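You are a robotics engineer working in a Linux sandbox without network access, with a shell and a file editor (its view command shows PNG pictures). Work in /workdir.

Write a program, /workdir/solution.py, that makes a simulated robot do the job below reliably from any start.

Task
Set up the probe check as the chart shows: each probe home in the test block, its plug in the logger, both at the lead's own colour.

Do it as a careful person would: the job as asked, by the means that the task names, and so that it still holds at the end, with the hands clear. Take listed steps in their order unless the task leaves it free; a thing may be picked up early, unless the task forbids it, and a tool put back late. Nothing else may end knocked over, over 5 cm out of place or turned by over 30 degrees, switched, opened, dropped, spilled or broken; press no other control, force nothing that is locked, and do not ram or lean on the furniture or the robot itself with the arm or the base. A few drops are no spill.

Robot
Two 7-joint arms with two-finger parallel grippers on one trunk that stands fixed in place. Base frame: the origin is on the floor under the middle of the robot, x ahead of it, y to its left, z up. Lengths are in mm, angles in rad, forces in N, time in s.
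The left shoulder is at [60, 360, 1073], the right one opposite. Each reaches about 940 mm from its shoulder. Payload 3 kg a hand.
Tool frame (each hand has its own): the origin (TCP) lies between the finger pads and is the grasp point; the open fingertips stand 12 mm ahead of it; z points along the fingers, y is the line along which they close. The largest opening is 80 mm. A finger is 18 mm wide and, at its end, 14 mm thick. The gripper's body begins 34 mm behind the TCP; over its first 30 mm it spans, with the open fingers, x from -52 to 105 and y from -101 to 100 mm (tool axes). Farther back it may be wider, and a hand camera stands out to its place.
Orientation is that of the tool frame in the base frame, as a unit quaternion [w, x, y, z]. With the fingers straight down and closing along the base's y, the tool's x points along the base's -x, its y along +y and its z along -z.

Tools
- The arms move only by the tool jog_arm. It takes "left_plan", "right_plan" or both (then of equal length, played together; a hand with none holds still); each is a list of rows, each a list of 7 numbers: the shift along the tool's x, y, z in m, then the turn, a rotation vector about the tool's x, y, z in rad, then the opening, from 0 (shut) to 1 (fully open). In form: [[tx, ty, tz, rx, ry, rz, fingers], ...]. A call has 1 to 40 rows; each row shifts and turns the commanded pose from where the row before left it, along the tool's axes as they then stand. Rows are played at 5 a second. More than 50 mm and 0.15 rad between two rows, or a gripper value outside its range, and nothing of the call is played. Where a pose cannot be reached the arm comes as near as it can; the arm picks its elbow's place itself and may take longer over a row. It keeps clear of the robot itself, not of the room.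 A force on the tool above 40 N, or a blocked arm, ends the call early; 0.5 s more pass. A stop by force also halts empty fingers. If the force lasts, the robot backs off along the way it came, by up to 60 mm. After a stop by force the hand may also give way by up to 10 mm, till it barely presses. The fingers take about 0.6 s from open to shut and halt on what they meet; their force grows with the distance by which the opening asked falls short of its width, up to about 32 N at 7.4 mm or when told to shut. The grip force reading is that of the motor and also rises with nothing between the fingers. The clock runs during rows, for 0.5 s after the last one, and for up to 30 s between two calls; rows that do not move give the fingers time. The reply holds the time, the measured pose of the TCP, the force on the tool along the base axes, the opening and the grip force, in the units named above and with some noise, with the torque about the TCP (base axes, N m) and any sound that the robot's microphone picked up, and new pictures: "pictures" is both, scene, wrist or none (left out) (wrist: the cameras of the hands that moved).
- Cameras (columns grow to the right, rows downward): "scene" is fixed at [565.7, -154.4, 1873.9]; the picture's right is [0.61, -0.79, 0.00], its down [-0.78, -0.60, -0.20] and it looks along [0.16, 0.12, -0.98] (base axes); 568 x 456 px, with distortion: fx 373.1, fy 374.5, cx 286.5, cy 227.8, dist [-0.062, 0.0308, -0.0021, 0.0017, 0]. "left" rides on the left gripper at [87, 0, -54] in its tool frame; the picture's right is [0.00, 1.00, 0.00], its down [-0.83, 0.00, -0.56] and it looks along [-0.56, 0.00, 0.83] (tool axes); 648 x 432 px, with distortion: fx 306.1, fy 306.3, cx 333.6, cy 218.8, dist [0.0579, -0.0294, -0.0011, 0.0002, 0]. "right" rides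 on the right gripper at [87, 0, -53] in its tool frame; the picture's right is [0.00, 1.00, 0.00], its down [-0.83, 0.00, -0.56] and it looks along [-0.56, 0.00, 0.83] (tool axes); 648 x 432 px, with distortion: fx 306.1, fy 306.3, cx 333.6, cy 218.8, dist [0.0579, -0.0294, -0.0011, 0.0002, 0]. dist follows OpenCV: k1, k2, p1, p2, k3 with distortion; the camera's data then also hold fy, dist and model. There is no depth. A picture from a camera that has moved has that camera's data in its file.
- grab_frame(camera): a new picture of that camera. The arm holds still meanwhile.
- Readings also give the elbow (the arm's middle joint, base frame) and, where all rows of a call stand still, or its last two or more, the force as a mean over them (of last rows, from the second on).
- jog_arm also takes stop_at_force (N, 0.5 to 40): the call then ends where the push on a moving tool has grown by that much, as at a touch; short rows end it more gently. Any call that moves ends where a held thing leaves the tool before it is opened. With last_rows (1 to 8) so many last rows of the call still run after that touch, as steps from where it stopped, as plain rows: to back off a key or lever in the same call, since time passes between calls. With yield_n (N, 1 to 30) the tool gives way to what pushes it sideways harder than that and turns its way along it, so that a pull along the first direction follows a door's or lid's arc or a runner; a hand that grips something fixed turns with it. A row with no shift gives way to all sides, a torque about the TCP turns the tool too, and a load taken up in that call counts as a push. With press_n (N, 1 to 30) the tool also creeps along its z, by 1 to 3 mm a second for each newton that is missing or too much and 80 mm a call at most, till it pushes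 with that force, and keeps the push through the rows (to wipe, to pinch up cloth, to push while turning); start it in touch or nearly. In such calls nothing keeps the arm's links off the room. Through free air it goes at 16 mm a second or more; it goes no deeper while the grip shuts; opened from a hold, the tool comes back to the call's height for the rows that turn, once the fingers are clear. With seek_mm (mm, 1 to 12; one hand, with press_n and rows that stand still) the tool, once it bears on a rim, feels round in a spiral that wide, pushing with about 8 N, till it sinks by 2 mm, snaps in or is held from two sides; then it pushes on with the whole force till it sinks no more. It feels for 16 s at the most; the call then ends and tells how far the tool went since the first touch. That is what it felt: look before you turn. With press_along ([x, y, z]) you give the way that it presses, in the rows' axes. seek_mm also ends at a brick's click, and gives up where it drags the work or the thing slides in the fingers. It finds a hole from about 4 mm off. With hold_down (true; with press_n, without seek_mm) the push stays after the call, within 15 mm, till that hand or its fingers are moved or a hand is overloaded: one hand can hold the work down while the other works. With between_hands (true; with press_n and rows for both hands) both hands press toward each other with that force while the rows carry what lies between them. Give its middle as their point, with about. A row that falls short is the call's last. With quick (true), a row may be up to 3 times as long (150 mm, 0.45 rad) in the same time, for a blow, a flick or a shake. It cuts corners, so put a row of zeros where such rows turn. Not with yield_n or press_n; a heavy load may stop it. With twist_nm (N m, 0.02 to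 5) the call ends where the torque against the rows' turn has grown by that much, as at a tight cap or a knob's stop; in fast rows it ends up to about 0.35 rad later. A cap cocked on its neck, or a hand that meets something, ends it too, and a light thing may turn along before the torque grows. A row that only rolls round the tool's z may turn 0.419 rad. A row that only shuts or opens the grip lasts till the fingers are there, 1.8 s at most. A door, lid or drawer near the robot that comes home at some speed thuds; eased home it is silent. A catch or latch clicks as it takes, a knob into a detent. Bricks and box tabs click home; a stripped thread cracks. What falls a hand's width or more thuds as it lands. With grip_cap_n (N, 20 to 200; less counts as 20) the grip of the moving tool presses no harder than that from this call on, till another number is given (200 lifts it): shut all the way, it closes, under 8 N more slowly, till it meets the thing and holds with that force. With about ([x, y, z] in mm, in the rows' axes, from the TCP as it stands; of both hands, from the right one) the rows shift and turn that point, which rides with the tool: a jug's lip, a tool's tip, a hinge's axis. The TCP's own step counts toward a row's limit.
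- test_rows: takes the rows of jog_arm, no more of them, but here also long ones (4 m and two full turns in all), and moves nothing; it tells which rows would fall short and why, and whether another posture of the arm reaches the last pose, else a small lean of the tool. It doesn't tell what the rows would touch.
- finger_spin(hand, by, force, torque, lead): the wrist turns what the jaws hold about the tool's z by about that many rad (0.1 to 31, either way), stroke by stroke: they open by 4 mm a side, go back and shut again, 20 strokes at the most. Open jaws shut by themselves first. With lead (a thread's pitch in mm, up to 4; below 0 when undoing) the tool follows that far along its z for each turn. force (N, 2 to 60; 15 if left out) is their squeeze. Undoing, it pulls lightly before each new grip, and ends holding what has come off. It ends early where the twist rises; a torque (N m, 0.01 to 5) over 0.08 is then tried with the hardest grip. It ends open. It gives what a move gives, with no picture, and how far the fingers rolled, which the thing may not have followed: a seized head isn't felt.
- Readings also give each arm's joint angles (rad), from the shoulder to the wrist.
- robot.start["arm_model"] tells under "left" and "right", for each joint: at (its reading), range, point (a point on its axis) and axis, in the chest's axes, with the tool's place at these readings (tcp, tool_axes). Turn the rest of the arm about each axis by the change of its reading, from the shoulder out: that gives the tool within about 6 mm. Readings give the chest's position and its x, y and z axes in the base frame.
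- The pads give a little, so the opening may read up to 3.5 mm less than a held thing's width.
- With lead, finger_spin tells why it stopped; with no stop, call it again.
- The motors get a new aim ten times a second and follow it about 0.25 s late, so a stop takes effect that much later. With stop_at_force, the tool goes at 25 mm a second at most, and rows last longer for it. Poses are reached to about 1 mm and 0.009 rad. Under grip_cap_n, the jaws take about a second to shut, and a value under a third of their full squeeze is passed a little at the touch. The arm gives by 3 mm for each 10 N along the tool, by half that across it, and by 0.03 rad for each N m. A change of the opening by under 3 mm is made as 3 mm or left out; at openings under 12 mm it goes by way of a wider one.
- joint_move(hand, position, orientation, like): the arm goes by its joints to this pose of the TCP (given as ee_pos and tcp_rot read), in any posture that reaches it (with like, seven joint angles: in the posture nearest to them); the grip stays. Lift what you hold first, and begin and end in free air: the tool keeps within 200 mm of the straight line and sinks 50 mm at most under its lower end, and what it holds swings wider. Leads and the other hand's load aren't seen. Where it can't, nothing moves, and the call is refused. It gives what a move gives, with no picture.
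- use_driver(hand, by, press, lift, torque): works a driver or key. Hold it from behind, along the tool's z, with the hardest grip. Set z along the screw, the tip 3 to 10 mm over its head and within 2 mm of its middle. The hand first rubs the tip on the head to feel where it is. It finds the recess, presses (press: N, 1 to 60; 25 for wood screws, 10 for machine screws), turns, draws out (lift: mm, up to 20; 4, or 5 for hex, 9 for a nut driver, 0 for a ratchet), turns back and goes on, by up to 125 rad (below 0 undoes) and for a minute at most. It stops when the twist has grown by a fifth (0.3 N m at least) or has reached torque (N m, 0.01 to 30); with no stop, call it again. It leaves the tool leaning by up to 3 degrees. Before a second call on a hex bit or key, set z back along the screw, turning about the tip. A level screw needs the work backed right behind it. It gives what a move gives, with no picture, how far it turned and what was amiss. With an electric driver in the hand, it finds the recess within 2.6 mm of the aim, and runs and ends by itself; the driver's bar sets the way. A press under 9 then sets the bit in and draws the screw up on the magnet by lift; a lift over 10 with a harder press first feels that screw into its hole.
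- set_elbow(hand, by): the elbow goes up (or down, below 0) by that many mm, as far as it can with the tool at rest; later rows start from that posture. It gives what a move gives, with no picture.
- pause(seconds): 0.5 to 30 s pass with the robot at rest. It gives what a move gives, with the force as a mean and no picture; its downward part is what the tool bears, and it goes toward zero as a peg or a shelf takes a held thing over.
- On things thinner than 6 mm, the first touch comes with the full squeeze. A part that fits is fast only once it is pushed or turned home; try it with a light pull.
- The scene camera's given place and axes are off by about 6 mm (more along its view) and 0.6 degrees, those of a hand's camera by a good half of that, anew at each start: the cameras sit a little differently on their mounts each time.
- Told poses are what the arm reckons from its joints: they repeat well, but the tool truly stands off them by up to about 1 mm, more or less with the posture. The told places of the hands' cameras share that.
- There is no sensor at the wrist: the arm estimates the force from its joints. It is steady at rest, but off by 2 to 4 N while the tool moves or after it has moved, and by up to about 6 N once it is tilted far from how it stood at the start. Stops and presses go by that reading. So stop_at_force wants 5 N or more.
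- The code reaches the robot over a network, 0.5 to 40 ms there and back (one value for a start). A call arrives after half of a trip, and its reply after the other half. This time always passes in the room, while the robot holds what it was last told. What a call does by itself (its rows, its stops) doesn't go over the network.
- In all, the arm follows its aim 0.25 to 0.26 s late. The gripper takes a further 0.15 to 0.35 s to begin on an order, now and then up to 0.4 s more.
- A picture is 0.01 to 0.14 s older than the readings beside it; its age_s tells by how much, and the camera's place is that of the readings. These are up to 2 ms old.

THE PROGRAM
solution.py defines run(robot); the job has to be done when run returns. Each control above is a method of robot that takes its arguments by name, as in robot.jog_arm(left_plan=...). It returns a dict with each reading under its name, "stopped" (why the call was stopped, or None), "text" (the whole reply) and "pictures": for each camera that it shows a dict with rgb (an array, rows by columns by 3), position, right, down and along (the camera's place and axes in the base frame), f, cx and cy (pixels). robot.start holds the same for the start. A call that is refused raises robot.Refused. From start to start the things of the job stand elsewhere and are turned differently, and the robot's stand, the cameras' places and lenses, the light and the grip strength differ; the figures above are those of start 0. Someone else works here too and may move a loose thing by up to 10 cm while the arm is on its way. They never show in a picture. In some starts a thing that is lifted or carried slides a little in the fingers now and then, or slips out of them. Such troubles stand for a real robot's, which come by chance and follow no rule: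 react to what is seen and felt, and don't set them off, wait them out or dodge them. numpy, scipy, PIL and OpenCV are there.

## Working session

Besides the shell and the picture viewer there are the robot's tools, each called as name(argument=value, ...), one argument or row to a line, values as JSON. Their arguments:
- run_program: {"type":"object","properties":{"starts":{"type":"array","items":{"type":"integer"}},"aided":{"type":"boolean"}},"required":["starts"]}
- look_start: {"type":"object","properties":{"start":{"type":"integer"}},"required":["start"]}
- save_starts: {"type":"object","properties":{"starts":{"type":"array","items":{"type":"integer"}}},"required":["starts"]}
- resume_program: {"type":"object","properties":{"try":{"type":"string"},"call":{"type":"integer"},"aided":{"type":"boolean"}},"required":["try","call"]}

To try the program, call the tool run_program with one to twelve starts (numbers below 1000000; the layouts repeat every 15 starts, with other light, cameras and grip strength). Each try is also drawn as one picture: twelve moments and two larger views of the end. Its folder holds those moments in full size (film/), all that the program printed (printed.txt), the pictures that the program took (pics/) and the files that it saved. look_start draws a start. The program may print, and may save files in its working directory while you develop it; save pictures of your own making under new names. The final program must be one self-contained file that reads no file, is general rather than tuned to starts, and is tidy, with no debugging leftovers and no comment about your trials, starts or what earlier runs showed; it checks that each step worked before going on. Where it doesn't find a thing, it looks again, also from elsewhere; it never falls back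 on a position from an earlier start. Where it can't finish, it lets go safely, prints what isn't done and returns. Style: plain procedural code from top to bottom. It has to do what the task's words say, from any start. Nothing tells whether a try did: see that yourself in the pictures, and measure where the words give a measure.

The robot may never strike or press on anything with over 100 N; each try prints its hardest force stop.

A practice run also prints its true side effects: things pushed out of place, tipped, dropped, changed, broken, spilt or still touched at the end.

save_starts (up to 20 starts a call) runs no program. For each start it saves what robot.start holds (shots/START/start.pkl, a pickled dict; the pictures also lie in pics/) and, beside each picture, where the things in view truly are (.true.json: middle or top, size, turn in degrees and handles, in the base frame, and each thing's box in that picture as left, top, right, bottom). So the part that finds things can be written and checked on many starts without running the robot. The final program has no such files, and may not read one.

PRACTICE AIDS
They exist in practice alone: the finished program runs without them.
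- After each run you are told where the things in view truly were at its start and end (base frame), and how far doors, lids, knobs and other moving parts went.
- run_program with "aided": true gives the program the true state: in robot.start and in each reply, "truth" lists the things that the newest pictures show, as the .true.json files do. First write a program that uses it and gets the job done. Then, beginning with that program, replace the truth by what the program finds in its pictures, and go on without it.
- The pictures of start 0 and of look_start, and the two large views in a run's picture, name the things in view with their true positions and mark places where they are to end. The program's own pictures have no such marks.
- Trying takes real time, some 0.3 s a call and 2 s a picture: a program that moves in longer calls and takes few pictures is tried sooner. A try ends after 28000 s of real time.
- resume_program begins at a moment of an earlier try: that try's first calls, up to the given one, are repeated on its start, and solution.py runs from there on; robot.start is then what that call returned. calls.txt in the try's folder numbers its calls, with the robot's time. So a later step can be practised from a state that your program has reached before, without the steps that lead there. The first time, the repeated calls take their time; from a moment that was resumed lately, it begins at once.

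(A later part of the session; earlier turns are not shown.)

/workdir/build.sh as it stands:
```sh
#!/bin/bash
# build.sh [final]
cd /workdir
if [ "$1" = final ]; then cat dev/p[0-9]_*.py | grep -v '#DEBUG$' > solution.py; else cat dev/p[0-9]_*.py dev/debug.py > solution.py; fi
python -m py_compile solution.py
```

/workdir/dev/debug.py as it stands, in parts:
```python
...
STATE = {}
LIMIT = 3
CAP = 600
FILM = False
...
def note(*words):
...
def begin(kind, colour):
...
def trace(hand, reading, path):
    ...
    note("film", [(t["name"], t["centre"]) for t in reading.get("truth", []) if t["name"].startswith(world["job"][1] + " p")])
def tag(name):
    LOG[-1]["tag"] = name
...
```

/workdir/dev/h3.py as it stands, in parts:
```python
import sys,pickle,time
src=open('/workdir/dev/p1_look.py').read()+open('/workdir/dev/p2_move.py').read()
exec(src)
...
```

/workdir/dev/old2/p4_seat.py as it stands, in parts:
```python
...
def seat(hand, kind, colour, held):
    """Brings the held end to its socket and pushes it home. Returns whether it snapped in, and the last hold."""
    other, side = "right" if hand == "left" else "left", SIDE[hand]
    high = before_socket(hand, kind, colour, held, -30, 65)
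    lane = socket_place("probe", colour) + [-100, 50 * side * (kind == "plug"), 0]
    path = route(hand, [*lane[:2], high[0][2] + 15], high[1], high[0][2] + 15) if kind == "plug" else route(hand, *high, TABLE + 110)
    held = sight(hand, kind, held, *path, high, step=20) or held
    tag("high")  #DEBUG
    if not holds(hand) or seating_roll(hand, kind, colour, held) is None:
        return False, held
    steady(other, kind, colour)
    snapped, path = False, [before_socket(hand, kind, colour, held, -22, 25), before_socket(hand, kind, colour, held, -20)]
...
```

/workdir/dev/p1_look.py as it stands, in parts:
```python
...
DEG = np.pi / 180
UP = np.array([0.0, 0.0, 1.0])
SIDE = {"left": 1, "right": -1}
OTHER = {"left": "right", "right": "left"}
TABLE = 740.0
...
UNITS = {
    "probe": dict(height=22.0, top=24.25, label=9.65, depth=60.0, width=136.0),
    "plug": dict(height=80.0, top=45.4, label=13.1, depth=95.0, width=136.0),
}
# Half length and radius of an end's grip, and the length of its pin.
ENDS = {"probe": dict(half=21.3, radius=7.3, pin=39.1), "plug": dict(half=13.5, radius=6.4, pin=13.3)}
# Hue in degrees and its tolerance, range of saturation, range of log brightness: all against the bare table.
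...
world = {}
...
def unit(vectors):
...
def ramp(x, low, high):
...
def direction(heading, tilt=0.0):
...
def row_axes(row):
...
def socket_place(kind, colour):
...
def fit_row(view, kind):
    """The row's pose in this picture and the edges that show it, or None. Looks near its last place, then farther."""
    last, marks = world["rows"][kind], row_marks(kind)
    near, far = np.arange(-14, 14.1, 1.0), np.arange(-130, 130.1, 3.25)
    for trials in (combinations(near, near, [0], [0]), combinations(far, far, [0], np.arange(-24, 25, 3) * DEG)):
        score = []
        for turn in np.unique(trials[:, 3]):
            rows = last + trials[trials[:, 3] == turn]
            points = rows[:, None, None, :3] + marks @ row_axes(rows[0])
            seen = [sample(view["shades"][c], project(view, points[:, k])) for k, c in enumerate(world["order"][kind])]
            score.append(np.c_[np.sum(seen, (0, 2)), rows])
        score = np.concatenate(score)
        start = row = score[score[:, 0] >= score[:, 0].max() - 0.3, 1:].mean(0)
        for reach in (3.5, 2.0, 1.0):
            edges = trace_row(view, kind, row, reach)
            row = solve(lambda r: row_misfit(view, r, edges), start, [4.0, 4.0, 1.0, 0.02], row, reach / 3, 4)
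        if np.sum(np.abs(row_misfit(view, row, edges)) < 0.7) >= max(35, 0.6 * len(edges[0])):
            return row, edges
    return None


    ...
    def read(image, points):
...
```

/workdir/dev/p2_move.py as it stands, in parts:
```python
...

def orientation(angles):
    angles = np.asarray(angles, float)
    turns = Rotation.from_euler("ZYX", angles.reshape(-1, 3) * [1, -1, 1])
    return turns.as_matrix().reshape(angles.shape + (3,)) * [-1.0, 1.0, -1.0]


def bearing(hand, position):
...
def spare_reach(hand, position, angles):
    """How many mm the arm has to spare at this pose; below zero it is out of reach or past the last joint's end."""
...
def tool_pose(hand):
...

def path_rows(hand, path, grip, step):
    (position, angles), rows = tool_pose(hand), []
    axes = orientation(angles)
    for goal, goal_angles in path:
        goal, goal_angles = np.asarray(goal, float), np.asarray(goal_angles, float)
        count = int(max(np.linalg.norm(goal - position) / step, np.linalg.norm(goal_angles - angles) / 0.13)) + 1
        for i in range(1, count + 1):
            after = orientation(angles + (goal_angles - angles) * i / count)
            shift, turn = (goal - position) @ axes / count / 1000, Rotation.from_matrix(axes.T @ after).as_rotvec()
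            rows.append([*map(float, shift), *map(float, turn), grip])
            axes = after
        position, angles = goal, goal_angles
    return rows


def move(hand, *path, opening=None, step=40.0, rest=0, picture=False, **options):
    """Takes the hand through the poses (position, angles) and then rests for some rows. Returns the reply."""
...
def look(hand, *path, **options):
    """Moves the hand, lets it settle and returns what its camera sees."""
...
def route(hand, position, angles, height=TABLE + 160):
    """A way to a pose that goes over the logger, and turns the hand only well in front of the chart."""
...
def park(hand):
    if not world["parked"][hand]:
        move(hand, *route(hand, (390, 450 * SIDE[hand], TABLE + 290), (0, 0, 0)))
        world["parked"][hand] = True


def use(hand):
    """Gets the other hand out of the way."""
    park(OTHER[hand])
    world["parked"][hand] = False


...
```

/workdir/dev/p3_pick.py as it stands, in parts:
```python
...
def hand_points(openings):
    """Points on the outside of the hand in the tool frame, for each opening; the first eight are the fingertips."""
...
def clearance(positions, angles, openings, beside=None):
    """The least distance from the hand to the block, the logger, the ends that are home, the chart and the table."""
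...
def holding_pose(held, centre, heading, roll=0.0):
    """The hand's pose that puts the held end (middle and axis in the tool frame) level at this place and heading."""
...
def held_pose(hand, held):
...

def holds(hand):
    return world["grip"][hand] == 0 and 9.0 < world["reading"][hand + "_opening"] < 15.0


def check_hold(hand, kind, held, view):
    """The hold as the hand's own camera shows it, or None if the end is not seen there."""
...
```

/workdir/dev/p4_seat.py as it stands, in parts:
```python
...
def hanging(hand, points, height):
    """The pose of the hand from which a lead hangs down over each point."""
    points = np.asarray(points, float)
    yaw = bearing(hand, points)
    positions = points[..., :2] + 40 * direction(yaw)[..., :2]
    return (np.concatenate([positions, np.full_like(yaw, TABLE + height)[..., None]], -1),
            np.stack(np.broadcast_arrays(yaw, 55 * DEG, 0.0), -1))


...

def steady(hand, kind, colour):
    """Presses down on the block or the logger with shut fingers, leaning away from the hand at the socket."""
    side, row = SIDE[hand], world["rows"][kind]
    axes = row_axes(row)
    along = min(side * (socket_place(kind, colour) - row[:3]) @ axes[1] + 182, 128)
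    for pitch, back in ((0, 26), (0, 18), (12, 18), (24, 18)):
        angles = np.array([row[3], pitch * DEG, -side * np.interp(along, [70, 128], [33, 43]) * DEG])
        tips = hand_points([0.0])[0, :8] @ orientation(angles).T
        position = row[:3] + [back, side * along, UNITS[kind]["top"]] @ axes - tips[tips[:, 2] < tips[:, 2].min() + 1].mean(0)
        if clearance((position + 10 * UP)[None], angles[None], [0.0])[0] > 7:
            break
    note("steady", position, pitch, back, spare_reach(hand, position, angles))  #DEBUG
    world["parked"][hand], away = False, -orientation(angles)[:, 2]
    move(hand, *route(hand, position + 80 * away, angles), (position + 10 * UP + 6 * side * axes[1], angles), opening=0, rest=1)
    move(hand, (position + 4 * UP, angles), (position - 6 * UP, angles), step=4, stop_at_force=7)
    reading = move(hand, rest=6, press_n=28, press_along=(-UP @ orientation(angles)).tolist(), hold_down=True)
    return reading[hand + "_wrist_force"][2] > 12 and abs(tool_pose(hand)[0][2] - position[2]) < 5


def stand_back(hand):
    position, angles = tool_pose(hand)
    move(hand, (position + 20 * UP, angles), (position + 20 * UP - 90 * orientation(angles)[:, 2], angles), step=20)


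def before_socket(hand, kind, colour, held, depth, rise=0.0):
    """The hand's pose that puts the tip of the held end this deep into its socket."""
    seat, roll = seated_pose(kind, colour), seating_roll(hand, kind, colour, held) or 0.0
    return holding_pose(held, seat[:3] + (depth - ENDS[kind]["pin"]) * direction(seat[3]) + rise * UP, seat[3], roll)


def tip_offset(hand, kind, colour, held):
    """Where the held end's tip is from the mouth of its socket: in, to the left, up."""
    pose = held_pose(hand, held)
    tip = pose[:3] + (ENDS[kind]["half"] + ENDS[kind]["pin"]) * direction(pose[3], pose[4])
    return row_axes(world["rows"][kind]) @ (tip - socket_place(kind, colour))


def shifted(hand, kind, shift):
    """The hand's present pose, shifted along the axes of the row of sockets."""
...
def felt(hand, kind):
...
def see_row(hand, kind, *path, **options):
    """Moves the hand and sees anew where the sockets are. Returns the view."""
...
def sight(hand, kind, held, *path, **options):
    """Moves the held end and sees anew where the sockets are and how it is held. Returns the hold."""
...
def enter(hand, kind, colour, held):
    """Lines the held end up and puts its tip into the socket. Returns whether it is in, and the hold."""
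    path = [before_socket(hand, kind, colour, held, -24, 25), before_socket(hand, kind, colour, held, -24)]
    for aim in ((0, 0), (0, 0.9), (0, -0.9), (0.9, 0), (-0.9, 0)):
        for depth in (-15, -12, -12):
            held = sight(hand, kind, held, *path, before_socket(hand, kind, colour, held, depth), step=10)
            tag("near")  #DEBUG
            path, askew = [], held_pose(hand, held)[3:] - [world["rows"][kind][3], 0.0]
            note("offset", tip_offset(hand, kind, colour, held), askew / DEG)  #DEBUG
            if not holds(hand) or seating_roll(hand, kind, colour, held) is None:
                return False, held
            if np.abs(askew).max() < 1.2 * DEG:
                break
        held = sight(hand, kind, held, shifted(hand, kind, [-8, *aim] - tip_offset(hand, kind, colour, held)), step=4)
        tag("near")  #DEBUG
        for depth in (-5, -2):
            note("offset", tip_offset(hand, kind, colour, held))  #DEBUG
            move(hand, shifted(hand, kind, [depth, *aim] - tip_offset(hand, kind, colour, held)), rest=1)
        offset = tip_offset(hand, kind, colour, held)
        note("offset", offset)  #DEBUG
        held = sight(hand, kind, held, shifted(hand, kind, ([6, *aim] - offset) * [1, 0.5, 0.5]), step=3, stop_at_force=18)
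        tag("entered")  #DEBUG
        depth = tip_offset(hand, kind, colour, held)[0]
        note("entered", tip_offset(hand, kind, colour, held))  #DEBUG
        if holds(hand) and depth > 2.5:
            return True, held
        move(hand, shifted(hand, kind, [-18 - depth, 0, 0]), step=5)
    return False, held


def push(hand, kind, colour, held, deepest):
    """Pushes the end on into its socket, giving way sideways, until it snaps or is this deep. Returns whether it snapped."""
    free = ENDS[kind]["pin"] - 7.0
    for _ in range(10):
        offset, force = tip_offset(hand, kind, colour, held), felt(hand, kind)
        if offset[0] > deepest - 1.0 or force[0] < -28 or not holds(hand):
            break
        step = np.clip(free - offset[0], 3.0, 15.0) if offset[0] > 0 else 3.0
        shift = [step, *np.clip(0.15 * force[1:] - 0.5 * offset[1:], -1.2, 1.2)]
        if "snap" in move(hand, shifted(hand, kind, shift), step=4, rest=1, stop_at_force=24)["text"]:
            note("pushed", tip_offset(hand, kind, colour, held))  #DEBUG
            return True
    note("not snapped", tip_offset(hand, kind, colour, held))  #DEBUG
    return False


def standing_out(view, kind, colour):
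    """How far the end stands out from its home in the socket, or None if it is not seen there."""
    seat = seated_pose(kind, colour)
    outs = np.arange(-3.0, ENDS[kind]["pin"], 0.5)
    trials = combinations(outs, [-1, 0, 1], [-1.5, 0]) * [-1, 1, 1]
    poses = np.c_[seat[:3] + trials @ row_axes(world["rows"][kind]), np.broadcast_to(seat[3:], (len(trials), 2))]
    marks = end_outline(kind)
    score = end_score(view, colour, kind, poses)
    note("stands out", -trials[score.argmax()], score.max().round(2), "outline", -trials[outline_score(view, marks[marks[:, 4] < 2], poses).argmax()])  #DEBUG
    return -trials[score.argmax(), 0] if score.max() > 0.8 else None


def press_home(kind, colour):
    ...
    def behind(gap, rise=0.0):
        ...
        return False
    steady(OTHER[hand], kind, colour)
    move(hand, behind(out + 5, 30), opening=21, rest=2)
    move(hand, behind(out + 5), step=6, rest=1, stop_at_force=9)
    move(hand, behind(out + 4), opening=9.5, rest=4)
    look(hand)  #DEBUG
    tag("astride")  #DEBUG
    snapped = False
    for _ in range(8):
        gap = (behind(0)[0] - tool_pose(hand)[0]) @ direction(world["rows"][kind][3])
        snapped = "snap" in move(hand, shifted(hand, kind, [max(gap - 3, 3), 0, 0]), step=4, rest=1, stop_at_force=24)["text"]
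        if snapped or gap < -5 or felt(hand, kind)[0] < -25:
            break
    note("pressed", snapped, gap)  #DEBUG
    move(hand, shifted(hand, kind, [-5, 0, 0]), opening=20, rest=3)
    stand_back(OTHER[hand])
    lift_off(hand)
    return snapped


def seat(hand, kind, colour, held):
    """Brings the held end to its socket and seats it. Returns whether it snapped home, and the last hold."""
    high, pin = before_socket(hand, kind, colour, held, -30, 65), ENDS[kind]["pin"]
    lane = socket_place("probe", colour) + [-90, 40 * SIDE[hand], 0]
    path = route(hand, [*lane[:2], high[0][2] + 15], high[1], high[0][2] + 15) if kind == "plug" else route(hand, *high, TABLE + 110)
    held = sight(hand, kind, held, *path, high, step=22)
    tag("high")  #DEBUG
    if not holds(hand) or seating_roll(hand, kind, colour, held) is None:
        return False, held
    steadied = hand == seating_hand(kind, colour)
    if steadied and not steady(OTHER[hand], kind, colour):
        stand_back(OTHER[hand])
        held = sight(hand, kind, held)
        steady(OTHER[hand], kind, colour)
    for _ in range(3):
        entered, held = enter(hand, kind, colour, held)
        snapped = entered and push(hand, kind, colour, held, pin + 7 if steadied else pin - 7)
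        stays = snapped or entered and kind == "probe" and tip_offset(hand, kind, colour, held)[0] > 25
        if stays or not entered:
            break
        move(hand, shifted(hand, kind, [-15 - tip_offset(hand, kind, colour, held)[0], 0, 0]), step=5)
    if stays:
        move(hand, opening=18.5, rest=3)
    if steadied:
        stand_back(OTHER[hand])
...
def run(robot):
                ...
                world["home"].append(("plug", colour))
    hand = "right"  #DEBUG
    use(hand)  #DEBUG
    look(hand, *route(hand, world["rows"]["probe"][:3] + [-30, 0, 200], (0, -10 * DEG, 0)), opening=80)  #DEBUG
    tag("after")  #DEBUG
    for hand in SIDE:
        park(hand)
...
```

```bash
cd /workdir && mkdir -p dev/old3 && cp dev/p[1-4]_*.py dev/debug.py dev/old3/ && python - <<'E'
import re
def sub(path, old, new, count=1):
    s=open(path).read()
    assert old in s, (path, old)
    open(path,'w').write(s.replace(old,new,count))
p1,p2,p3,p4=['dev/p1_look.py','dev/p2_move.py','dev/p3_pick.py','dev/p4_seat.py']
sub(p1,'''# Half length and radius of an end's grip, and the length of its pin.
ENDS = {"probe": dict(half=21.3, radius=7.3, pin=39.1), "plug": dict(half=13.5, radius=6.4, pin=13.3)}''',
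'''# Half length and radius of an end's grip, length of its pin, how deep that goes in freely, and how high to aim it.
ENDS = {
    "probe": dict(half=21.3, radius=7.3, pin=39.1, free=25.0, aim=0.5),
    "plug": dict(half=13.5, radius=6.4, pin=13.3, free=5.0, aim=-0.6),
}''')
sub(p1,'edges)) < 0.7) >= max(35, 0.6 * len(edges[0]))','edges)) < 1.1) >= max(35, 0.65 * len(edges[0]))')
sub(p2,'''    if not world["parked"][hand]:
        move(hand, *route(hand, (390, 450 * SIDE[hand], TABLE + 290), (0, 0, 0)))
        world["parked"][hand] = True


def use(hand):
    """Gets the other hand out of the way."""
    park(OTHER[hand])
    world["parked"][hand] = False
''','''    """Takes the hand to the side, and sets its arm upright again if the elbow has swung out."""
    if world["parked"][hand]:
        return
    reading = move(hand, *route(hand, (390, 450 * SIDE[hand], TABLE + 290), (0, 0, 0)))
    world["parked"][hand] = not reading["stopped"]
    if world["parked"][hand] and abs(reading[hand + "_joint angles"][2]) > 0.4:
        try:
            world["reading"] = world["robot"].joint_move(hand=hand, position=reading[hand + "_ee_pos"],
                                                         orientation=reading[hand + "_tcp_rot"], like=UPRIGHT)
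            trace(hand, world["reading"], []); note("! posture", reading[hand + "_joint angles"][2], world["reading"][hand + "_joint angles"][2])  #DEBUG
        except world["robot"].Refused as refusal:
            print("The arm stays as it is:", refusal)


def use(hand):
    """Gets the other hand out of the way, and this one's arm into a good posture if it is empty."""
    park(OTHER[hand])
    if abs(world["reading"][hand + "_joint angles"][2]) > 1.0 and not holds(hand):
        park(hand)
    world["parked"][hand] = False
''')
sub(p2,'''def orientation(angles):''','''UPRIGHT = [0.0, -0.6, 0.0, 2.75, 0.0, 1.0, 0.0]


def orientation(angles):''')
sub(p3,'''def holds(hand):
    return world["grip"][hand] == 0 and 9.0 < world["reading"][hand + "_opening"] < 15.0


''','')
sub(p2,'''def path_rows(''','''def holds(hand):
    return world["grip"][hand] == 0 and 9.0 < world["reading"][hand + "_opening"] < 15.0


def path_rows(''')
sub(p4,'''    yaw = bearing(hand, points)
    positions = points[..., :2] + 40 * direction(yaw)[..., :2]
    return (np.concatenate([positions, np.full_like(yaw, TABLE + height)[..., None]], -1),
            np.stack(np.broadcast_arrays(yaw, 55 * DEG, 0.0), -1))''',
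'''    yaw = bearing(hand, points)
    far = ramp(np.hypot(points[..., 0] - 60.0, points[..., 1] - 360.0 * SIDE[hand]), 550, 810)
    positions = points[..., :2] + (58 - 18 * far)[..., None] * direction(yaw)[..., :2]
    return (np.concatenate([positions, np.full_like(yaw, TABLE + height)[..., None]], -1),
            np.stack(np.broadcast_arrays(yaw, (20 + 33 * far) * DEG, 0.0), -1))''')
s=open(p4).read()
a=s.index('def steady(');b=s.index('def stand_back(')
s=s[:a]+'''def bear_down(hand, kind):
    """Presses down with the hand, and a little against the way that the ends are pushed in. Returns whether it bears."""
    way = unit(-UP - 0.25 * row_axes(world["rows"][kind])[0]) @ orientation(tool_pose(hand)[1])
    return move(hand, rest=7, press_n=26, press_along=way.tolist(), hold_down=True)[hand + "_wrist_force"][2] > 15


def steady(hand, kind, colour):
    """Presses down on the block or the logger with shut fingers, leaning away from the hand at the socket."""
    side, row = SIDE[hand], world["rows"][kind]
    axes = row_axes(row)
    for apart, pitch, back in ((142, 0, 28), (150, 0, 18), (165, 0, 18), (182, 12, 18), (182, 24, 18)):
        along = min(side * (socket_place(kind, colour) - row[:3]) @ axes[1] + apart, 128)
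        angles = np.array([row[3], pitch * DEG, -side * np.interp(along, [-10, 70, 128], [28, 33, 43]) * DEG])
        tips = hand_points([0.0])[0, :8] @ orientation(angles).T
        position = row[:3] + [back, side * along, UNITS[kind]["top"]] @ axes - tips[tips[:, 2] < tips[:, 2].min() + 1].mean(0)
        if clearance((position + 10 * UP)[None], angles[None], [0.0])[0] > 7 and spare_reach(hand, position, angles) > 12:
            break
    note("steady", position, apart, pitch, back, spare_reach(hand, position, angles))  #DEBUG
    world["parked"][hand], away = False, -orientation(angles)[:, 2]
    move(hand, *route(hand, position + 80 * away, angles), (position + 10 * UP + 6 * side * axes[1], angles), opening=0, rest=1)
    move(hand, (position + 4 * UP, angles), (position - 6 * UP, angles), step=4, stop_at_force=7)
    return bear_down(hand, kind) and abs(tool_pose(hand)[0][2] - position[2]) < 5


'''+s[b:]
s=s.replace('''    return holding_pose(held, seat[:3] + (depth - ENDS[kind]["pin"]) * direction(seat[3]) + rise * UP, seat[3], roll)''',
'''    centre = seat[:3] + (depth - ENDS[kind]["pin"]) * direction(seat[3]) + (ENDS[kind]["aim"] + rise) * UP
    return holding_pose(held, centre, seat[3], roll)''')
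s=s.replace('''(tip - socket_place(kind, colour))''','''(tip - socket_place(kind, colour) - ENDS[kind]["aim"] * UP)''')
s=s.replace('''            if np.abs(askew).max() < 1.2 * DEG:''','''            if np.abs(askew).max() < 0.9 * DEG:''')
a=s.index('def push(');b=s.index('def standing_out(')
s=s[:a]+'''def push_step(hand, kind, shift, steadied):
    """Pushes a little farther, with the other hand bearing down if it is to. Returns whether something snapped."""
    if steadied and felt(OTHER[hand], kind)[2] < 15:
        bear_down(OTHER[hand], kind)
    return "snap" in move(hand, shifted(hand, kind, shift), step=3.2, rest=1)["text"]


def push(hand, kind, colour, held, steadied):
    """Pushes the end on until it snaps, or only until it stays put if nothing steadies the socket. Returns whether it snapped."""
    shape, calm = ENDS[kind], felt(hand, kind) * [kind == "probe", 0.5, 0.5]
    aside = np.array([0.0, np.clip((shape["half"] + shape["pin"]) * held_pose(hand, held)[4], -2.0, 2.0)])
    nudges = [(0.0, 1.2), (0.0, -2.4), (0.9, 1.2), (-1.8, 0.0)]
    move(hand, shifted(hand, kind, [0.0, *aside]))
    for _ in range(36):
        depth, force = tip_offset(hand, kind, colour, held)[0], felt(hand, kind) - calm
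        if depth > shape["pin"] + (8 if steadied else -8) or force[0] < -26 or not holds(hand):
            break
        if depth < shape["free"] - 3 and force[0] < -6.5:
            if not nudges:
                break
            note("! catch", round(depth))  #DEBUG
            move(hand, shifted(hand, kind, [-7, 0, 0]), shifted(hand, kind, [-7, *nudges.pop(0)]), rest=1)
            continue
        aside = np.clip(0.12 * (force[1:] - np.clip(force[1:], -1.5, 1.5)), -0.7, 0.7)
        if push_step(hand, kind, [4.5 if depth < shape["free"] - 2 else 3.0, *aside], steadied):
            note("pushed", tip_offset(hand, kind, colour, held))  #DEBUG
            return True
    note("not snapped", tip_offset(hand, kind, colour, held))  #DEBUG
    return False


'''+s[b:]
s=s.replace('outs = np.arange(-3.0,','outs = np.arange(-5.0,')
s=s.replace('''    for _ in range(8):
        gap = (behind(0)[0] - tool_pose(hand)[0]) @ direction(world["rows"][kind][3])
        snapped = "snap" in move(hand, shifted(hand, kind, [max(gap - 3, 3), 0, 0]), step=4, rest=1, stop_at_force=24)["text"]
        if snapped or gap < -5 or felt(hand, kind)[0] < -25:''','''    for _ in range(16):
        gap = (behind(0)[0] - tool_pose(hand)[0]) @ direction(world["rows"][kind][3])
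        snapped = push_step(hand, kind, [3, 0, 0], True)
        if snapped or gap < -7 or felt(hand, kind)[0] < -25:''')
s=s.replace('''        snapped = entered and push(hand, kind, colour, held, pin + 7 if steadied else pin - 7)
        stays = snapped or entered and kind == "probe" and tip_offset(hand, kind, colour, held)[0] > 25
        if stays or not entered:
            break
''','''        snapped = stays = entered and push(hand, kind, colour, held, steadied)
        if entered and not snapped:
            held = sight(hand, kind, held)
            tag("deep"); note("! deep", tip_offset(hand, kind, colour, held)[0].round())  #DEBUG
            stays = not steadied and holds(hand) and tip_offset(hand, kind, colour, held)[0] > ENDS[kind]["free"] + 2
        if stays or not entered or not holds(hand):
            break
''')
s=s.replace('''    high, pin = before_socket(hand, kind, colour, held, -30, 65), ENDS[kind]["pin"]''','''    high = before_socket(hand, kind, colour, held, -30, 65)''')
s=s.replace('''    hand = "right"  #DEBUG
    use(hand)  #DEBUG
    look(hand, *route(hand, world["rows"]["probe"][:3] + [-30, 0, 200], (0, -10 * DEG, 0)), opening=80)  #DEBUG
    tag("after")  #DEBUG
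''','''    final_views()  #DEBUG
''')
open(p4,'w').write(s)
s=open('dev/debug.py').read()
s=s.replace('LIMIT = 3','LIMIT = 8').replace('CAP = 600','CAP = 1700')
s=s.replace('def tag(name):','''def final_views():
    begin("check", "")
    for hand in SIDE:
        use(hand)
        for kind in UNITS:
            for dx, dz, pitch in ((-45, 75, 6), (-30, 130, 0)):
                view = see_row(hand, kind, *route(hand, world["rows"][kind][:3] + [dx, 60 * SIDE[hand], dz], (0, pitch * DEG, 0)), opening=80)
                tag("after")
                note("outs", kind, [(c, standing_out(view, kind, c)) for c in world["order"][kind]])
def tag(name):''')
open('dev/debug.py','w').write(s)
E
./build.sh
```

```text
(no output)
```

run_program(
  starts=[30,31,32,33,36,38,42,44],
  aided=true,
)

```text
start 30: the program ran to its end; ended at 1176 s after 517 calls; force stops 0; side effects: none; picture: runs/016_start30/film.png
truly, at the start (base frame, mm): red lead middle [753.0, 320.0, 743.0]; red probe middle [718.0, 191.0, 747.0], turned -7.0 degrees; red plug middle [759.0, 206.0, 746.0], turned -7.0 degrees; blue lead middle [903.0, -278.0, 743.0]; blue probe middle [884.0, -146.0, 747.0], turned -179.0 degrees; blue plug middle [922.0, -167.0, 746.0], turned 0.0 degrees; green lead middle [545.0, 278.0, 743.0]; green probe middle [570.0, 146.0, 747.0], turned -160.0 degrees; green plug middle [602.0, 180.0, 746.0], turned 20.0 degrees; yellow lead middle [681.0, -386.0, 743.0]; yellow probe middle [644.0, -258.0, 747.0], turned -170.0 degrees; yellow plug middle [685.0, -273.0, 746.0], turned -176.0 degrees; white lead middle [847.0, 341.0, 743.0]; white probe middle [880.0, 212.0, 747.0], turned -157.0 degrees; white plug middle [911.0, 247.0, 746.0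], turned 23.0 degrees; brown lead middle [739.0, -379.0, 743.0]
truly, at the end (base frame, mm): red lead middle [601.0, 135.0, 768.0]; red probe middle [655.0, 98.0, 762.0], turned 94.0 degrees; red plug middle [737.0, 106.0, 820.0], turned -89.0 degrees; blue lead middle [903.0, -278.0, 743.0]; blue probe middle [884.0, -146.0, 747.0], turned -179.0 degrees; blue plug middle [922.0, -167.0, 746.0], turned 0.0 degrees; green lead middle [610.0, 80.0, 768.0]; green probe middle [658.0, 34.0, 762.0], turned -88.0 degrees; green plug middle [739.0, 42.0, 820.0], turned 96.0 degrees; yellow lead middle [612.0, 51.0, 769.0]; yellow probe middle [660.0, 2.0, 762.0], turned 92.0 degrees; yellow plug middle [741.0, 10.0, 820.0], turned -91.0 degrees; white lead middle [611.0, -68.0, 770.0]; white probe middle [661.0, -30.0, 762.0], turned -88.0 degrees; white plug middle [742.0, -22.0, 820.0], turned -87.0 degrees; brown lead middle [626.0, -111.0, 769.0]
14 home

start 31: the program ran to its end; ended at 1359 s after 579 calls; force stops 0; side effects: none; picture: runs/016_start31/film.png
truly, at the start (base frame, mm): red lead middle [738.0, 347.0, 743.0]; red probe middle [732.0, 214.0, 747.0], turned 5.0 degrees; red plug middle [768.0, 238.0, 746.0], turned 5.0 degrees; blue lead middle [797.0, -369.0, 743.0]; blue probe middle [830.0, -240.0, 747.0], turned 158.0 degrees; blue plug middle [858.0, -273.0, 746.0], turned -22.0 degrees; green lead middle [562.0, 364.0, 743.0]; green probe middle [567.0, 230.0, 747.0], turned -169.0 degrees; green plug middle [604.0, 259.0, 746.0], turned 11.0 degrees; yellow lead middle [664.0, -366.0, 743.0]; yellow probe middle [640.0, -235.0, 747.0], turned -176.0 degrees; yellow plug middle [679.0, -253.0, 746.0],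 turned 4.0 degrees; white lead middle [895.0, 375.0, 743.0]; white probe middle [846.0, 252.0, 747.0], turned 165.0 degrees; white plug middle [893.0, 261.0, 746.0], turned -15.0 degrees; brown lead middle [723.0, -389.0, 743.0]
truly, at the end (base frame, mm): red lead middle [551.0, 206.0, 775.0]; red probe middle [584.0, 272.0, 762.0], turned 79.0 degrees; red plug middle [641.0, 118.0, 761.0], turned -70.0 degrees; blue lead middle [589.0, 157.0, 787.0]; blue probe middle [577.0, 240.0, 762.0], turned 75.0 degrees; blue plug middle [743.0, 70.0, 820.0], turned 90.0 degrees; green lead middle [520.0, 330.0, 754.0]; green probe middle [570.0, 209.0, 762.0], turned -102.0 degrees; green plug middle [614.0, 325.0, 747.0], turned -49.0 degrees; yellow lead middle [603.0, 119.0, 792.0]; yellow probe middle [564.0, 178.0, 762.0], turned 76.0 degrees; yellow plug middle [742.0, 6.0, 820.0], turned -90.0 degrees; white lead middle [582.0, 64.0, 797.0]; white probe middle [557.0, 146.0, 762.0], turned -103.0 degrees; white plug middle [741.0, -26.0, 820.0], turned -90.0 degrees; brown lead middle [568.0, 13.0, 781.0]
14 home

start 32: the program ran to its end; ended at 1322 s after 577 calls; force stops 0; side effects: none; picture: runs/016_start32/film.png
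truly, at the start (base frame, mm): red lead middle [763.0, 364.0, 743.0]; red probe middle [730.0, 234.0, 747.0], turned -6.0 degrees; red plug middle [770.0, 251.0, 746.0], turned -6.0 degrees; blue lead middle [832.0, -366.0, 743.0]; blue probe middle [826.0, -233.0, 747.0], turned 174.0 degrees; blue plug middle [862.0, -257.0, 746.0], turned -6.0 degrees; green lead middle [534.0, 311.0, 743.0]; green probe middle [550.0, 178.0, 747.0], turned -164.0 degrees; green plug middle [583.0, 209.0, 746.0], turned -164.0 degrees; yellow lead middle [630.0, -251.0, 743.0]; yellow probe middle [601.0, -121.0, 747.0], turned -176.0 degrees; yellow plug middle [641.0, -138.0, 746.0], turned 4.0 degrees; white lead middle [877.0, 364.0, 743.0]; white probe middle [862.0, 231.0, 747.0], turned -177.0 degrees; white plug middle [903.0, 254.0, 746.0], turned 3.0 degrees; brown lead middle [750.0, -361.0, 743.0]
truly, at the end (base frame, mm): red lead middle [638.0, 97.0, 775.0]; red probe middle [670.0, 106.0, 762.0], turned 92.0 degrees; red plug middle [748.0, 68.0, 758.0], turned 26.0 degrees; blue lead middle [613.0, 97.0, 767.0]; blue probe middle [671.0, 74.0, 762.0], turned 91.0 degrees; blue plug middle [745.0, 87.0, 820.0], turned -88.0 degrees; green lead middle [618.0, 90.0, 770.0]; green probe middle [671.0, 42.0, 762.0], turned -90.0 degrees; green plug middle [748.0, 55.0, 820.0], turned -85.0 degrees; yellow lead middle [617.0, 57.0, 768.0]; yellow probe middle [672.0, 10.0, 762.0], turned -88.0 degrees; yellow plug middle [751.0, 23.0, 820.0], turned 97.0 degrees; white lead middle [644.0, -62.0, 777.0]; white probe middle [673.0, -21.0, 762.0], turned -90.0 degrees; white plug middle [753.0, -9.0, 820.0], turned -89.0 degrees; brown lead middle [622.0, -93.0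, 775.0]
15 home

start 33: the program ran to its end; ended at 1344 s after 584 calls; force stops 2, the hardest at 40 N; side effects: none; picture: runs/016_start33/film.png
truly, at the start (base frame, mm): red lead middle [753.0, 487.0, 743.0]; red probe middle [720.0, 357.0, 747.0], turned -6.0 degrees; red plug middle [761.0, 373.0, 746.0], turned -6.0 degrees; blue lead middle [902.0, -289.0, 743.0]; blue probe middle [840.0, -171.0, 747.0], turned -160.0 degrees; blue plug middle [883.0, -178.0, 746.0], turned 19.0 degrees; green lead middle [564.0, 408.0, 743.0]; green probe middle [560.0, 275.0, 747.0], turned -172.0 degrees; green plug middle [599.0, 300.0, 746.0], turned 7.0 degrees; yellow lead middle [608.0, -260.0, 743.0]; yellow probe middle [650.0, -133.0, 747.0], turned 154.0 degrees; yellow plug middle [676.0, -168.0, 746.0], turned -26.0 degrees; white lead middle [872.0, 484.0, 743.0]; white probe middle [813.0, 365.0, 747.0], turned 160.0 degrees; white plug middle [860.0, 369.0, 746.0], turned -20.0 degrees; brown lead middle [760.0, -302.0, 743.0]
truly, at the end (base frame, mm): red lead middle [623.0, 239.0, 793.0]; red probe middle [673.0, 201.0, 762.0], turned 90.0 degrees; red plug middle [759.0, 219.0, 820.0], turned 89.0 degrees; blue lead middle [650.0, 226.0, 770.0]; blue probe middle [672.0, 169.0, 762.0], turned 88.0 degrees; blue plug middle [758.0, 187.0, 820.0], turned -92.0 degrees; green lead middle [624.0, 191.0, 768.0]; green probe middle [671.0, 137.0, 762.0], turned -92.0 degrees; green plug middle [756.0, 155.0, 820.0], turned 87.0 degrees; yellow lead middle [625.0, 161.0, 789.0]; yellow probe middle [671.0, 105.0, 762.0], turned -89.0 degrees; yellow plug middle [754.0, 123.0, 820.0], turned 86.0 degrees; white lead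 middle [643.0, 38.0, 779.0]; white probe middle [670.0, 73.0, 762.0], turned -92.0 degrees; white plug middle [753.0, 91.0, 820.0], turned 88.0 degrees; brown lead middle [623.0, 8.0, 771.0]
16 home

start 36: the program ran to its end; ended at 1402 s after 632 calls; force stops 0; side effects: none; picture: runs/016_start36/film.png
truly, at the start (base frame, mm): red lead middle [738.0, 326.0, 743.0]; red probe middle [722.0, 194.0, 747.0], turned 0.0 degrees; red plug middle [760.0, 215.0, 746.0], turned -180.0 degrees; blue lead middle [808.0, -398.0, 743.0]; blue probe middle [818.0, -265.0, 747.0], turned 169.0 degrees; blue plug middle [853.0, -294.0, 746.0], turned 167.0 degrees; green lead middle [593.0, 251.0, 743.0]; green probe middle [564.0, 121.0, 747.0], turned 177.0 degrees; green plug middle [607.0, 139.0, 746.0], turned -3.0 degrees; yellow lead middle [652.0, -420.0, 743.0]; yellow probe middle [650.0, -287.0, 747.0], turned 173.0 degrees; yellow plug middle [686.0, -312.0, 746.0], turned -7.0 degrees; white lead middle [800.0, 344.0, 743.0]; white probe middle [807.0, 209.0, 747.0], turned -166.0 degrees; white plug middle [843.0, 239.0, 746.0], turned 14.0 degrees; brown lead middle [761.0, -403.0, 743.0]
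truly, at the end (base frame, mm): red lead middle [621.0, 84.0, 768.0]; red probe middle [690.0, 50.0, 762.0], turned 89.0 degrees; red plug middle [754.0, 60.0, 820.0], turned -97.0 degrees; blue lead middle [615.0, 27.0, 775.0]; blue probe middle [689.0, 18.0, 762.0], turned -90.0 degrees; blue plug middle [754.0, 28.0, 820.0], turned 92.0 degrees; green lead middle [624.0, 30.0, 770.0]; green probe middle [689.0, -14.0, 762.0], turned -92.0 degrees; green plug middle [754.0, -4.0, 820.0], turned -91.0 degrees; yellow lead middle [625.0, 1.0, 769.0]; yellow probe middle [687.0, -46.0, 762.0], turned 88.0 degrees; yellow plug middle [755.0, -36.0, 820.0], turned 109.0 degrees; white lead middle [647.0, -120.0, 776.0]; white probe middle [686.0, -78.0, 762.0], turned -93.0 degrees; white plug middle [755.0, -68.0, 820.0], turned 94.0 degrees; brown lead middle [640.0, -156.0, 771.0]
16 home

start 38: the program ran to its end; ended at 1433 s after 612 calls; force stops 0; side effects: none; picture: runs/016_start38/film.png
truly, at the start (base frame, mm): red lead middle [744.0, 351.0, 743.0]; red probe middle [719.0, 220.0, 747.0], turned -2.0 degrees; red plug middle [758.0, 239.0, 746.0], turned -3.0 degrees; blue lead middle [844.0, -341.0, 743.0]; blue probe middle [843.0, -208.0, 747.0], turned 172.0 degrees; blue plug middle [878.0, -233.0, 746.0], turned -8.0 degrees; green lead middle [616.0, 230.0, 743.0]; green probe middle [573.0, 120.0, 747.0], turned 148.0 degrees; green plug middle [619.0, 115.0, 746.0], turned -32.0 degrees; yellow lead middle [642.0, -316.0, 743.0]; yellow probe middle [640.0, -182.0, 747.0], turned 173.0 degrees; yellow plug middle [675.0, -207.0, 746.0], turned -7.0 degrees; white lead middle [818.0, 362.0, 743.0]; white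 probe middle [855.0, 234.0, 747.0], turned -155.0 degrees; white plug middle [885.0, 270.0, 746.0], turned 25.0 degrees; brown lead middle [712.0, -388.0, 743.0]
truly, at the end (base frame, mm): red lead middle [623.0, 154.0, 750.0]; red probe middle [672.0, 116.0, 762.0], turned 86.0 degrees; red plug middle [659.0, 178.0, 747.0], turned 155.0 degrees; blue lead middle [686.0, 64.0, 806.0]; blue probe middle [670.0, 84.0, 762.0], turned 86.0 degrees; blue plug middle [756.0, 93.0, 820.0], turned 91.0 degrees; green lead middle [608.0, 71.0, 771.0]; green probe middle [668.0, 52.0, 762.0], turned -95.0 degrees; green plug middle [755.0, 61.0, 820.0], turned 90.0 degrees; yellow lead middle [650.0, 77.0, 785.0]; yellow probe middle [665.0, 21.0, 762.0], turned -93.0 degrees; yellow plug middle [756.0, 29.0, 820.0], turned -93.0 degrees; white lead middle [640.0, 34.0, 787.0]; white probe middle [662.0, -11.0, 762.0], turned -95.0 degrees; white plug middle [757.0, -3.0, 820.0], turned 86.0 degrees; brown lead middle [627.0, -84.0, 771.0]
15 home

start 42: the program ran to its end; ended at 1382 s after 600 calls; force stops 4, the hardest at 40 N; side effects: none; picture: runs/016_start42/film.png
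truly, at the start (base frame, mm): red lead middle [706.0, 295.0, 743.0]; red probe middle [729.0, 163.0, 747.0], turned 16.0 degrees; red plug middle [759.0, 195.0, 746.0], turned 18.0 degrees; blue lead middle [829.0, -405.0, 743.0]; blue probe middle [888.0, -286.0, 747.0], turned 147.0 degrees; blue plug middle [908.0, -324.0, 746.0], turned -35.0 degrees; green lead middle [552.0, 360.0, 743.0]; green probe middle [585.0, 231.0, 747.0], turned -157.0 degrees; green plug middle [615.0, 266.0, 746.0], turned 23.0 degrees; yellow lead middle [640.0, -409.0, 743.0]; yellow probe middle [653.0, -276.0, 747.0], turned 166.0 degrees; yellow plug middle [686.0, -305.0, 746.0], turned -14.0 degrees; white lead middle [832.0, 328.0, 743.0]; white probe middle [844.0, 195.0, 747.0], turned -166.0 degrees; white plug middle [880.0, 225.0, 746.0], turned 14.0 degrees; brown lead middle [750.0, -460.0, 743.0]
truly, at the end (base frame, mm): red lead middle [631.0, 109.0, 769.0]; red probe middle [696.0, 67.0, 762.0], turned -98.0 degrees; red plug middle [753.0, 62.0, 820.0], turned 92.0 degrees; blue lead middle [549.0, 141.0, 748.0]; blue probe middle [676.0, 37.0, 762.0], turned 83.0 degrees; blue plug middle [612.0, 285.0, 747.0], turned 149.0 degrees; green lead middle [639.0, 54.0, 767.0]; green probe middle [689.0, 3.0, 762.0], turned -97.0 degrees; green plug middle [753.0, -2.0, 820.0], turned 91.0 degrees; yellow lead middle [638.0, 12.0, 782.0]; yellow probe middle [686.0, -29.0, 762.0], turned -95.0 degrees; yellow plug middle [753.0, -34.0, 820.0], turned -90.0 degrees; white lead middle [637.0, -24.0, 796.0]; white probe middle [683.0, -61.0, 762.0], turned -98.0 degrees; white plug middle [753.0, -66.0, 820.0], turned 87.0 degrees; brown lead middle [631.0,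 -138.0, 769.0]
14 home

start 44: the program ran to its end; ended at 1346 s after 585 calls; force stops 1, the hardest at 40 N; side effects: none; picture: runs/016_start44/film.png
truly, at the start (base frame, mm): red lead middle [745.0, 395.0, 743.0]; red probe middle [718.0, 265.0, 747.0], turned -3.0 degrees; red plug middle [758.0, 283.0, 746.0], turned -4.0 degrees; blue lead middle [880.0, -293.0, 743.0]; blue probe middle [865.0, -161.0, 747.0], turned 178.0 degrees; blue plug middle [903.0, -183.0, 746.0], turned -2.0 degrees; green lead middle [576.0, 434.0, 743.0]; green probe middle [542.0, 305.0, 747.0], turned 174.0 degrees; green plug middle [586.0, 321.0, 746.0], turned -6.0 degrees; yellow lead middle [636.0, -355.0, 743.0]; yellow probe middle [649.0, -221.0, 747.0], turned 167.0 degrees; yellow plug middle [680.0, -251.0, 746.0], turned -16.0 degrees; white lead middle [858.0, 401.0, 743.0]; white probe middle [840.0, 268.0, 747.0], turned -179.0 degrees; white plug middle [882.0, 290.0, 746.0], turned 1.0 degrees; brown lead middle [735.0, -323.0, 743.0]
truly, at the end (base frame, mm): red lead middle [615.0, 188.0, 768.0]; red probe middle [677.0, 152.0, 762.0], turned 90.0 degrees; red plug middle [751.0, 165.0, 820.0], turned -90.0 degrees; blue lead middle [644.0, 174.0, 770.0]; blue probe middle [676.0, 120.0, 762.0], turned 88.0 degrees; blue plug middle [750.0, 133.0, 820.0], turned 87.0 degrees; green lead middle [621.0, 139.0, 769.0]; green probe middle [675.0, 88.0, 762.0], turned -92.0 degrees; green plug middle [751.0, 101.0, 820.0], turned -97.0 degrees; yellow lead middle [617.0, 104.0, 770.0]; yellow probe middle [675.0, 56.0, 762.0], turned 88.0 degrees; yellow plug middle [751.0, 69.0, 820.0], turned 91.0 degrees; white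 lead middle [636.0, 69.0, 785.0]; white probe middle [675.0, 24.0, 762.0], turned -92.0 degrees; white plug middle [750.0, 37.0, 820.0], turned -75.0 degrees; brown lead middle [632.0, -50.0, 770.0]
16 home
```

```bash
cd /workdir && python dev/sum.py runs/016_start3{0,1,2,3} | cut -c1-260
```

```text
## runs/016_start30
19@53 probe orange: h spot[590,-380],0.3 st e5 SNAP40
53@125 probe green: h spot[582,292],0.9 st e6 SNAP41
88@198 probe purple: h spot[582,-254],2.8 e6 no33 ! deep 31.0 ! posture -0.49 -0.152 st PT-0
135@300 probe yellow: h spot[652,224],1.8 e6 no34 ! deep 34.0 ! posture -0.412 -0.145 st PT1
182@404 probe red: h spot[602,352],0.2 st e6 ! catch 17 ! catch 19 ! catch 16 ! catch 22 no20 ! deep 21.0 e5 SNAP40
239@515 probe brown: h spot[680,-288],0.7 st e6 SNAP40
274@591 probe white: h spot[662,-214],3.3 e7 no32 ! deep 31.0 ! posture -0.702 -0.152 st PT2
320@696 probe blue: ! posture -0.415 -0.155
329@724 survey :
335@744 plug white: h st e5 SNAP15
359@796 plug brown: h st e5 SNAP15
383@851 plug yellow: h st e4 SNAP15
407@910 plug purple: ! posture -0.454 -0.154 h st R? e9 SNAP15
431@969 plug green: ! posture -0.565 -0.154 h st e5 SNAP15
456@1029 plug red: h st e6 SNAP16
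480@1086 plug orange: ! posture -0.419 -0.155 h st e5 SNAP15
505@1141 check : ! posture -0.407 -0.161
## runs/016_start31
19@54 probe orange: h spot[588,-370],0.9 st e5 SNAP40
53@126 probe green: h spot[590,304],1.1 st e5 SNAP40
88@201 probe yellow: h spot[586,202],3.7 e6 no31 ! deep 31.0 st PT-1
135@301 probe purple: h spot[604,-270],0.7 e6 no34 ! deep 31.0 st PT1
182@407 probe brown: h spot[694,-274],0.9 st e6 SNAP40
217@484 probe red: h spot[598,366],0.3 st e1 e6 SNAP40
259@577 probe blue: ! posture -0.443 -0.159 h spot[644,232],2.6 e7 no31 ! deep 28.0 ! posture -0.747 -0.15 st PT3
308@681 probe white: ! posture -0.539 -0.154 h spot[676,-200],3.8 e7 ! catch 18 no33 ! deep 31.0 ! posture -0.677 -0.154 st PT3
359@791 survey : ! posture -0.424 -0.152
366@815 plug white: h st e5 SNAP15
389@866 plug blue: h st e5 SNAP15
414@928 plug brown: ! posture -0.504 -0.201 h st e5 SNAP15
439@986 plug purple: h st e5 SNAP15
463@1043 plug yellow: ! posture -0.527 -0.147 h st e5 SNAP15
489@1102 plug green: h st H? H? e4 H? LOST507
520@1190 plug red: THUD522
542@1261 plug orange: h st e5 SNAP16
568@1324 check : R? R? R? R?
## runs/016_start32
19@54 probe green: h spot[588,298],0.9 st e5 SNAP40
54@129 probe orange: h spot[592,-374],0.5 st e5 SNAP39
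89@209 probe yellow: h spot[592,198],3.1 THUD98 e5 no32 ! deep 32.0 st PT0
135@308 probe purple: ! posture -0.607 -0.154 h spot[584,-288],2.4 e5 no33 ! deep 30.0 ! posture -0.531 -0.157 st PT2
185@419 probe brown: h spot[696,-276],0.8 st e5 SNAP40
220@495 probe red: h spot[598,362],0.2 st e6 SNAP41
256@578 probe blue: h spot[670,206],3.7 e6 ! catch 21 no32 ! deep 25.0 e5 no34 ! deep 30.0 ! posture -0.698 -0.15 st PT1
324@713 probe white: h spot[596,-178],5.8 e7 no32 ! deep 31.0 ! posture -0.745 -0.15 st PT1
370@816 survey : ! posture -0.422 -0.154
377@837 plug white: h st e4 SNAP19
402@895 plug blue: h st e5 SNAP16
426@949 plug brown: ! posture -0.543 -0.147 h st e5 SNAP15
451@1006 plug purple: h st e5 SNAP16
475@1062 plug yellow: ! posture -0.611 -0.15 h st e5 SNAP15
500@1120 plug green: h st e5 SNAP15
524@1177 plug red:
541@1232 plug orange: h st R? e4 SNAP14
565@1288 check : ! posture -0.534 -0.15
## runs/016_start33
19@55 probe orange: h spot[686,-246],1.6 st e5 SNAP40
53@126 probe green: h spot[586,394],1.4 st e6 SNAP40
88@203 probe yellow: h spot[588,284],3.5 e6 no32 ! deep 32.0 ! posture -0.412 -0.15 st PT-0
135@304 probe purple: ! posture -0.429 -0.145 h spot[600,-246],0.4 e6 no32 ! deep 32.0 st F40179 F40185 PT-0
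188@420 probe red: h spot[604,456],0.2 st e7 SNAP41
223@501 probe brown: h spot[638,-150],1.4 st R? e6 SNAP40
259@579 probe white: h spot[626,-106],3.9 e6 no32 ! deep 31.0 ! posture -0.766 -0.154 st DROP299 PT-0
307@688 probe blue: ! posture -0.403 -0.148 h spot[626,250],9.4 R? R? e5 no31 ! deep 28.0 ! posture -0.785 -0.145 st PT1
356@800 survey :
362@820 plug blue: h st e6 SNAP15
387@882 plug white: h st e5 SNAP15
412@941 plug brown: h spot[752,-138],4.7 h st e6 SNAP16
445@1018 plug purple: h st e6 SNAP16
469@1075 plug yellow: h st e5 SNAP15
493@1131 plug green: h st e2 e4 SNAP15
524@1200 plug red: h st e4 SNAP13
547@1254 plug orange: h st e5 SNAP16
571@1309 check : ! posture -0.6 -0.148 ! posture -0.518 -0.152
```

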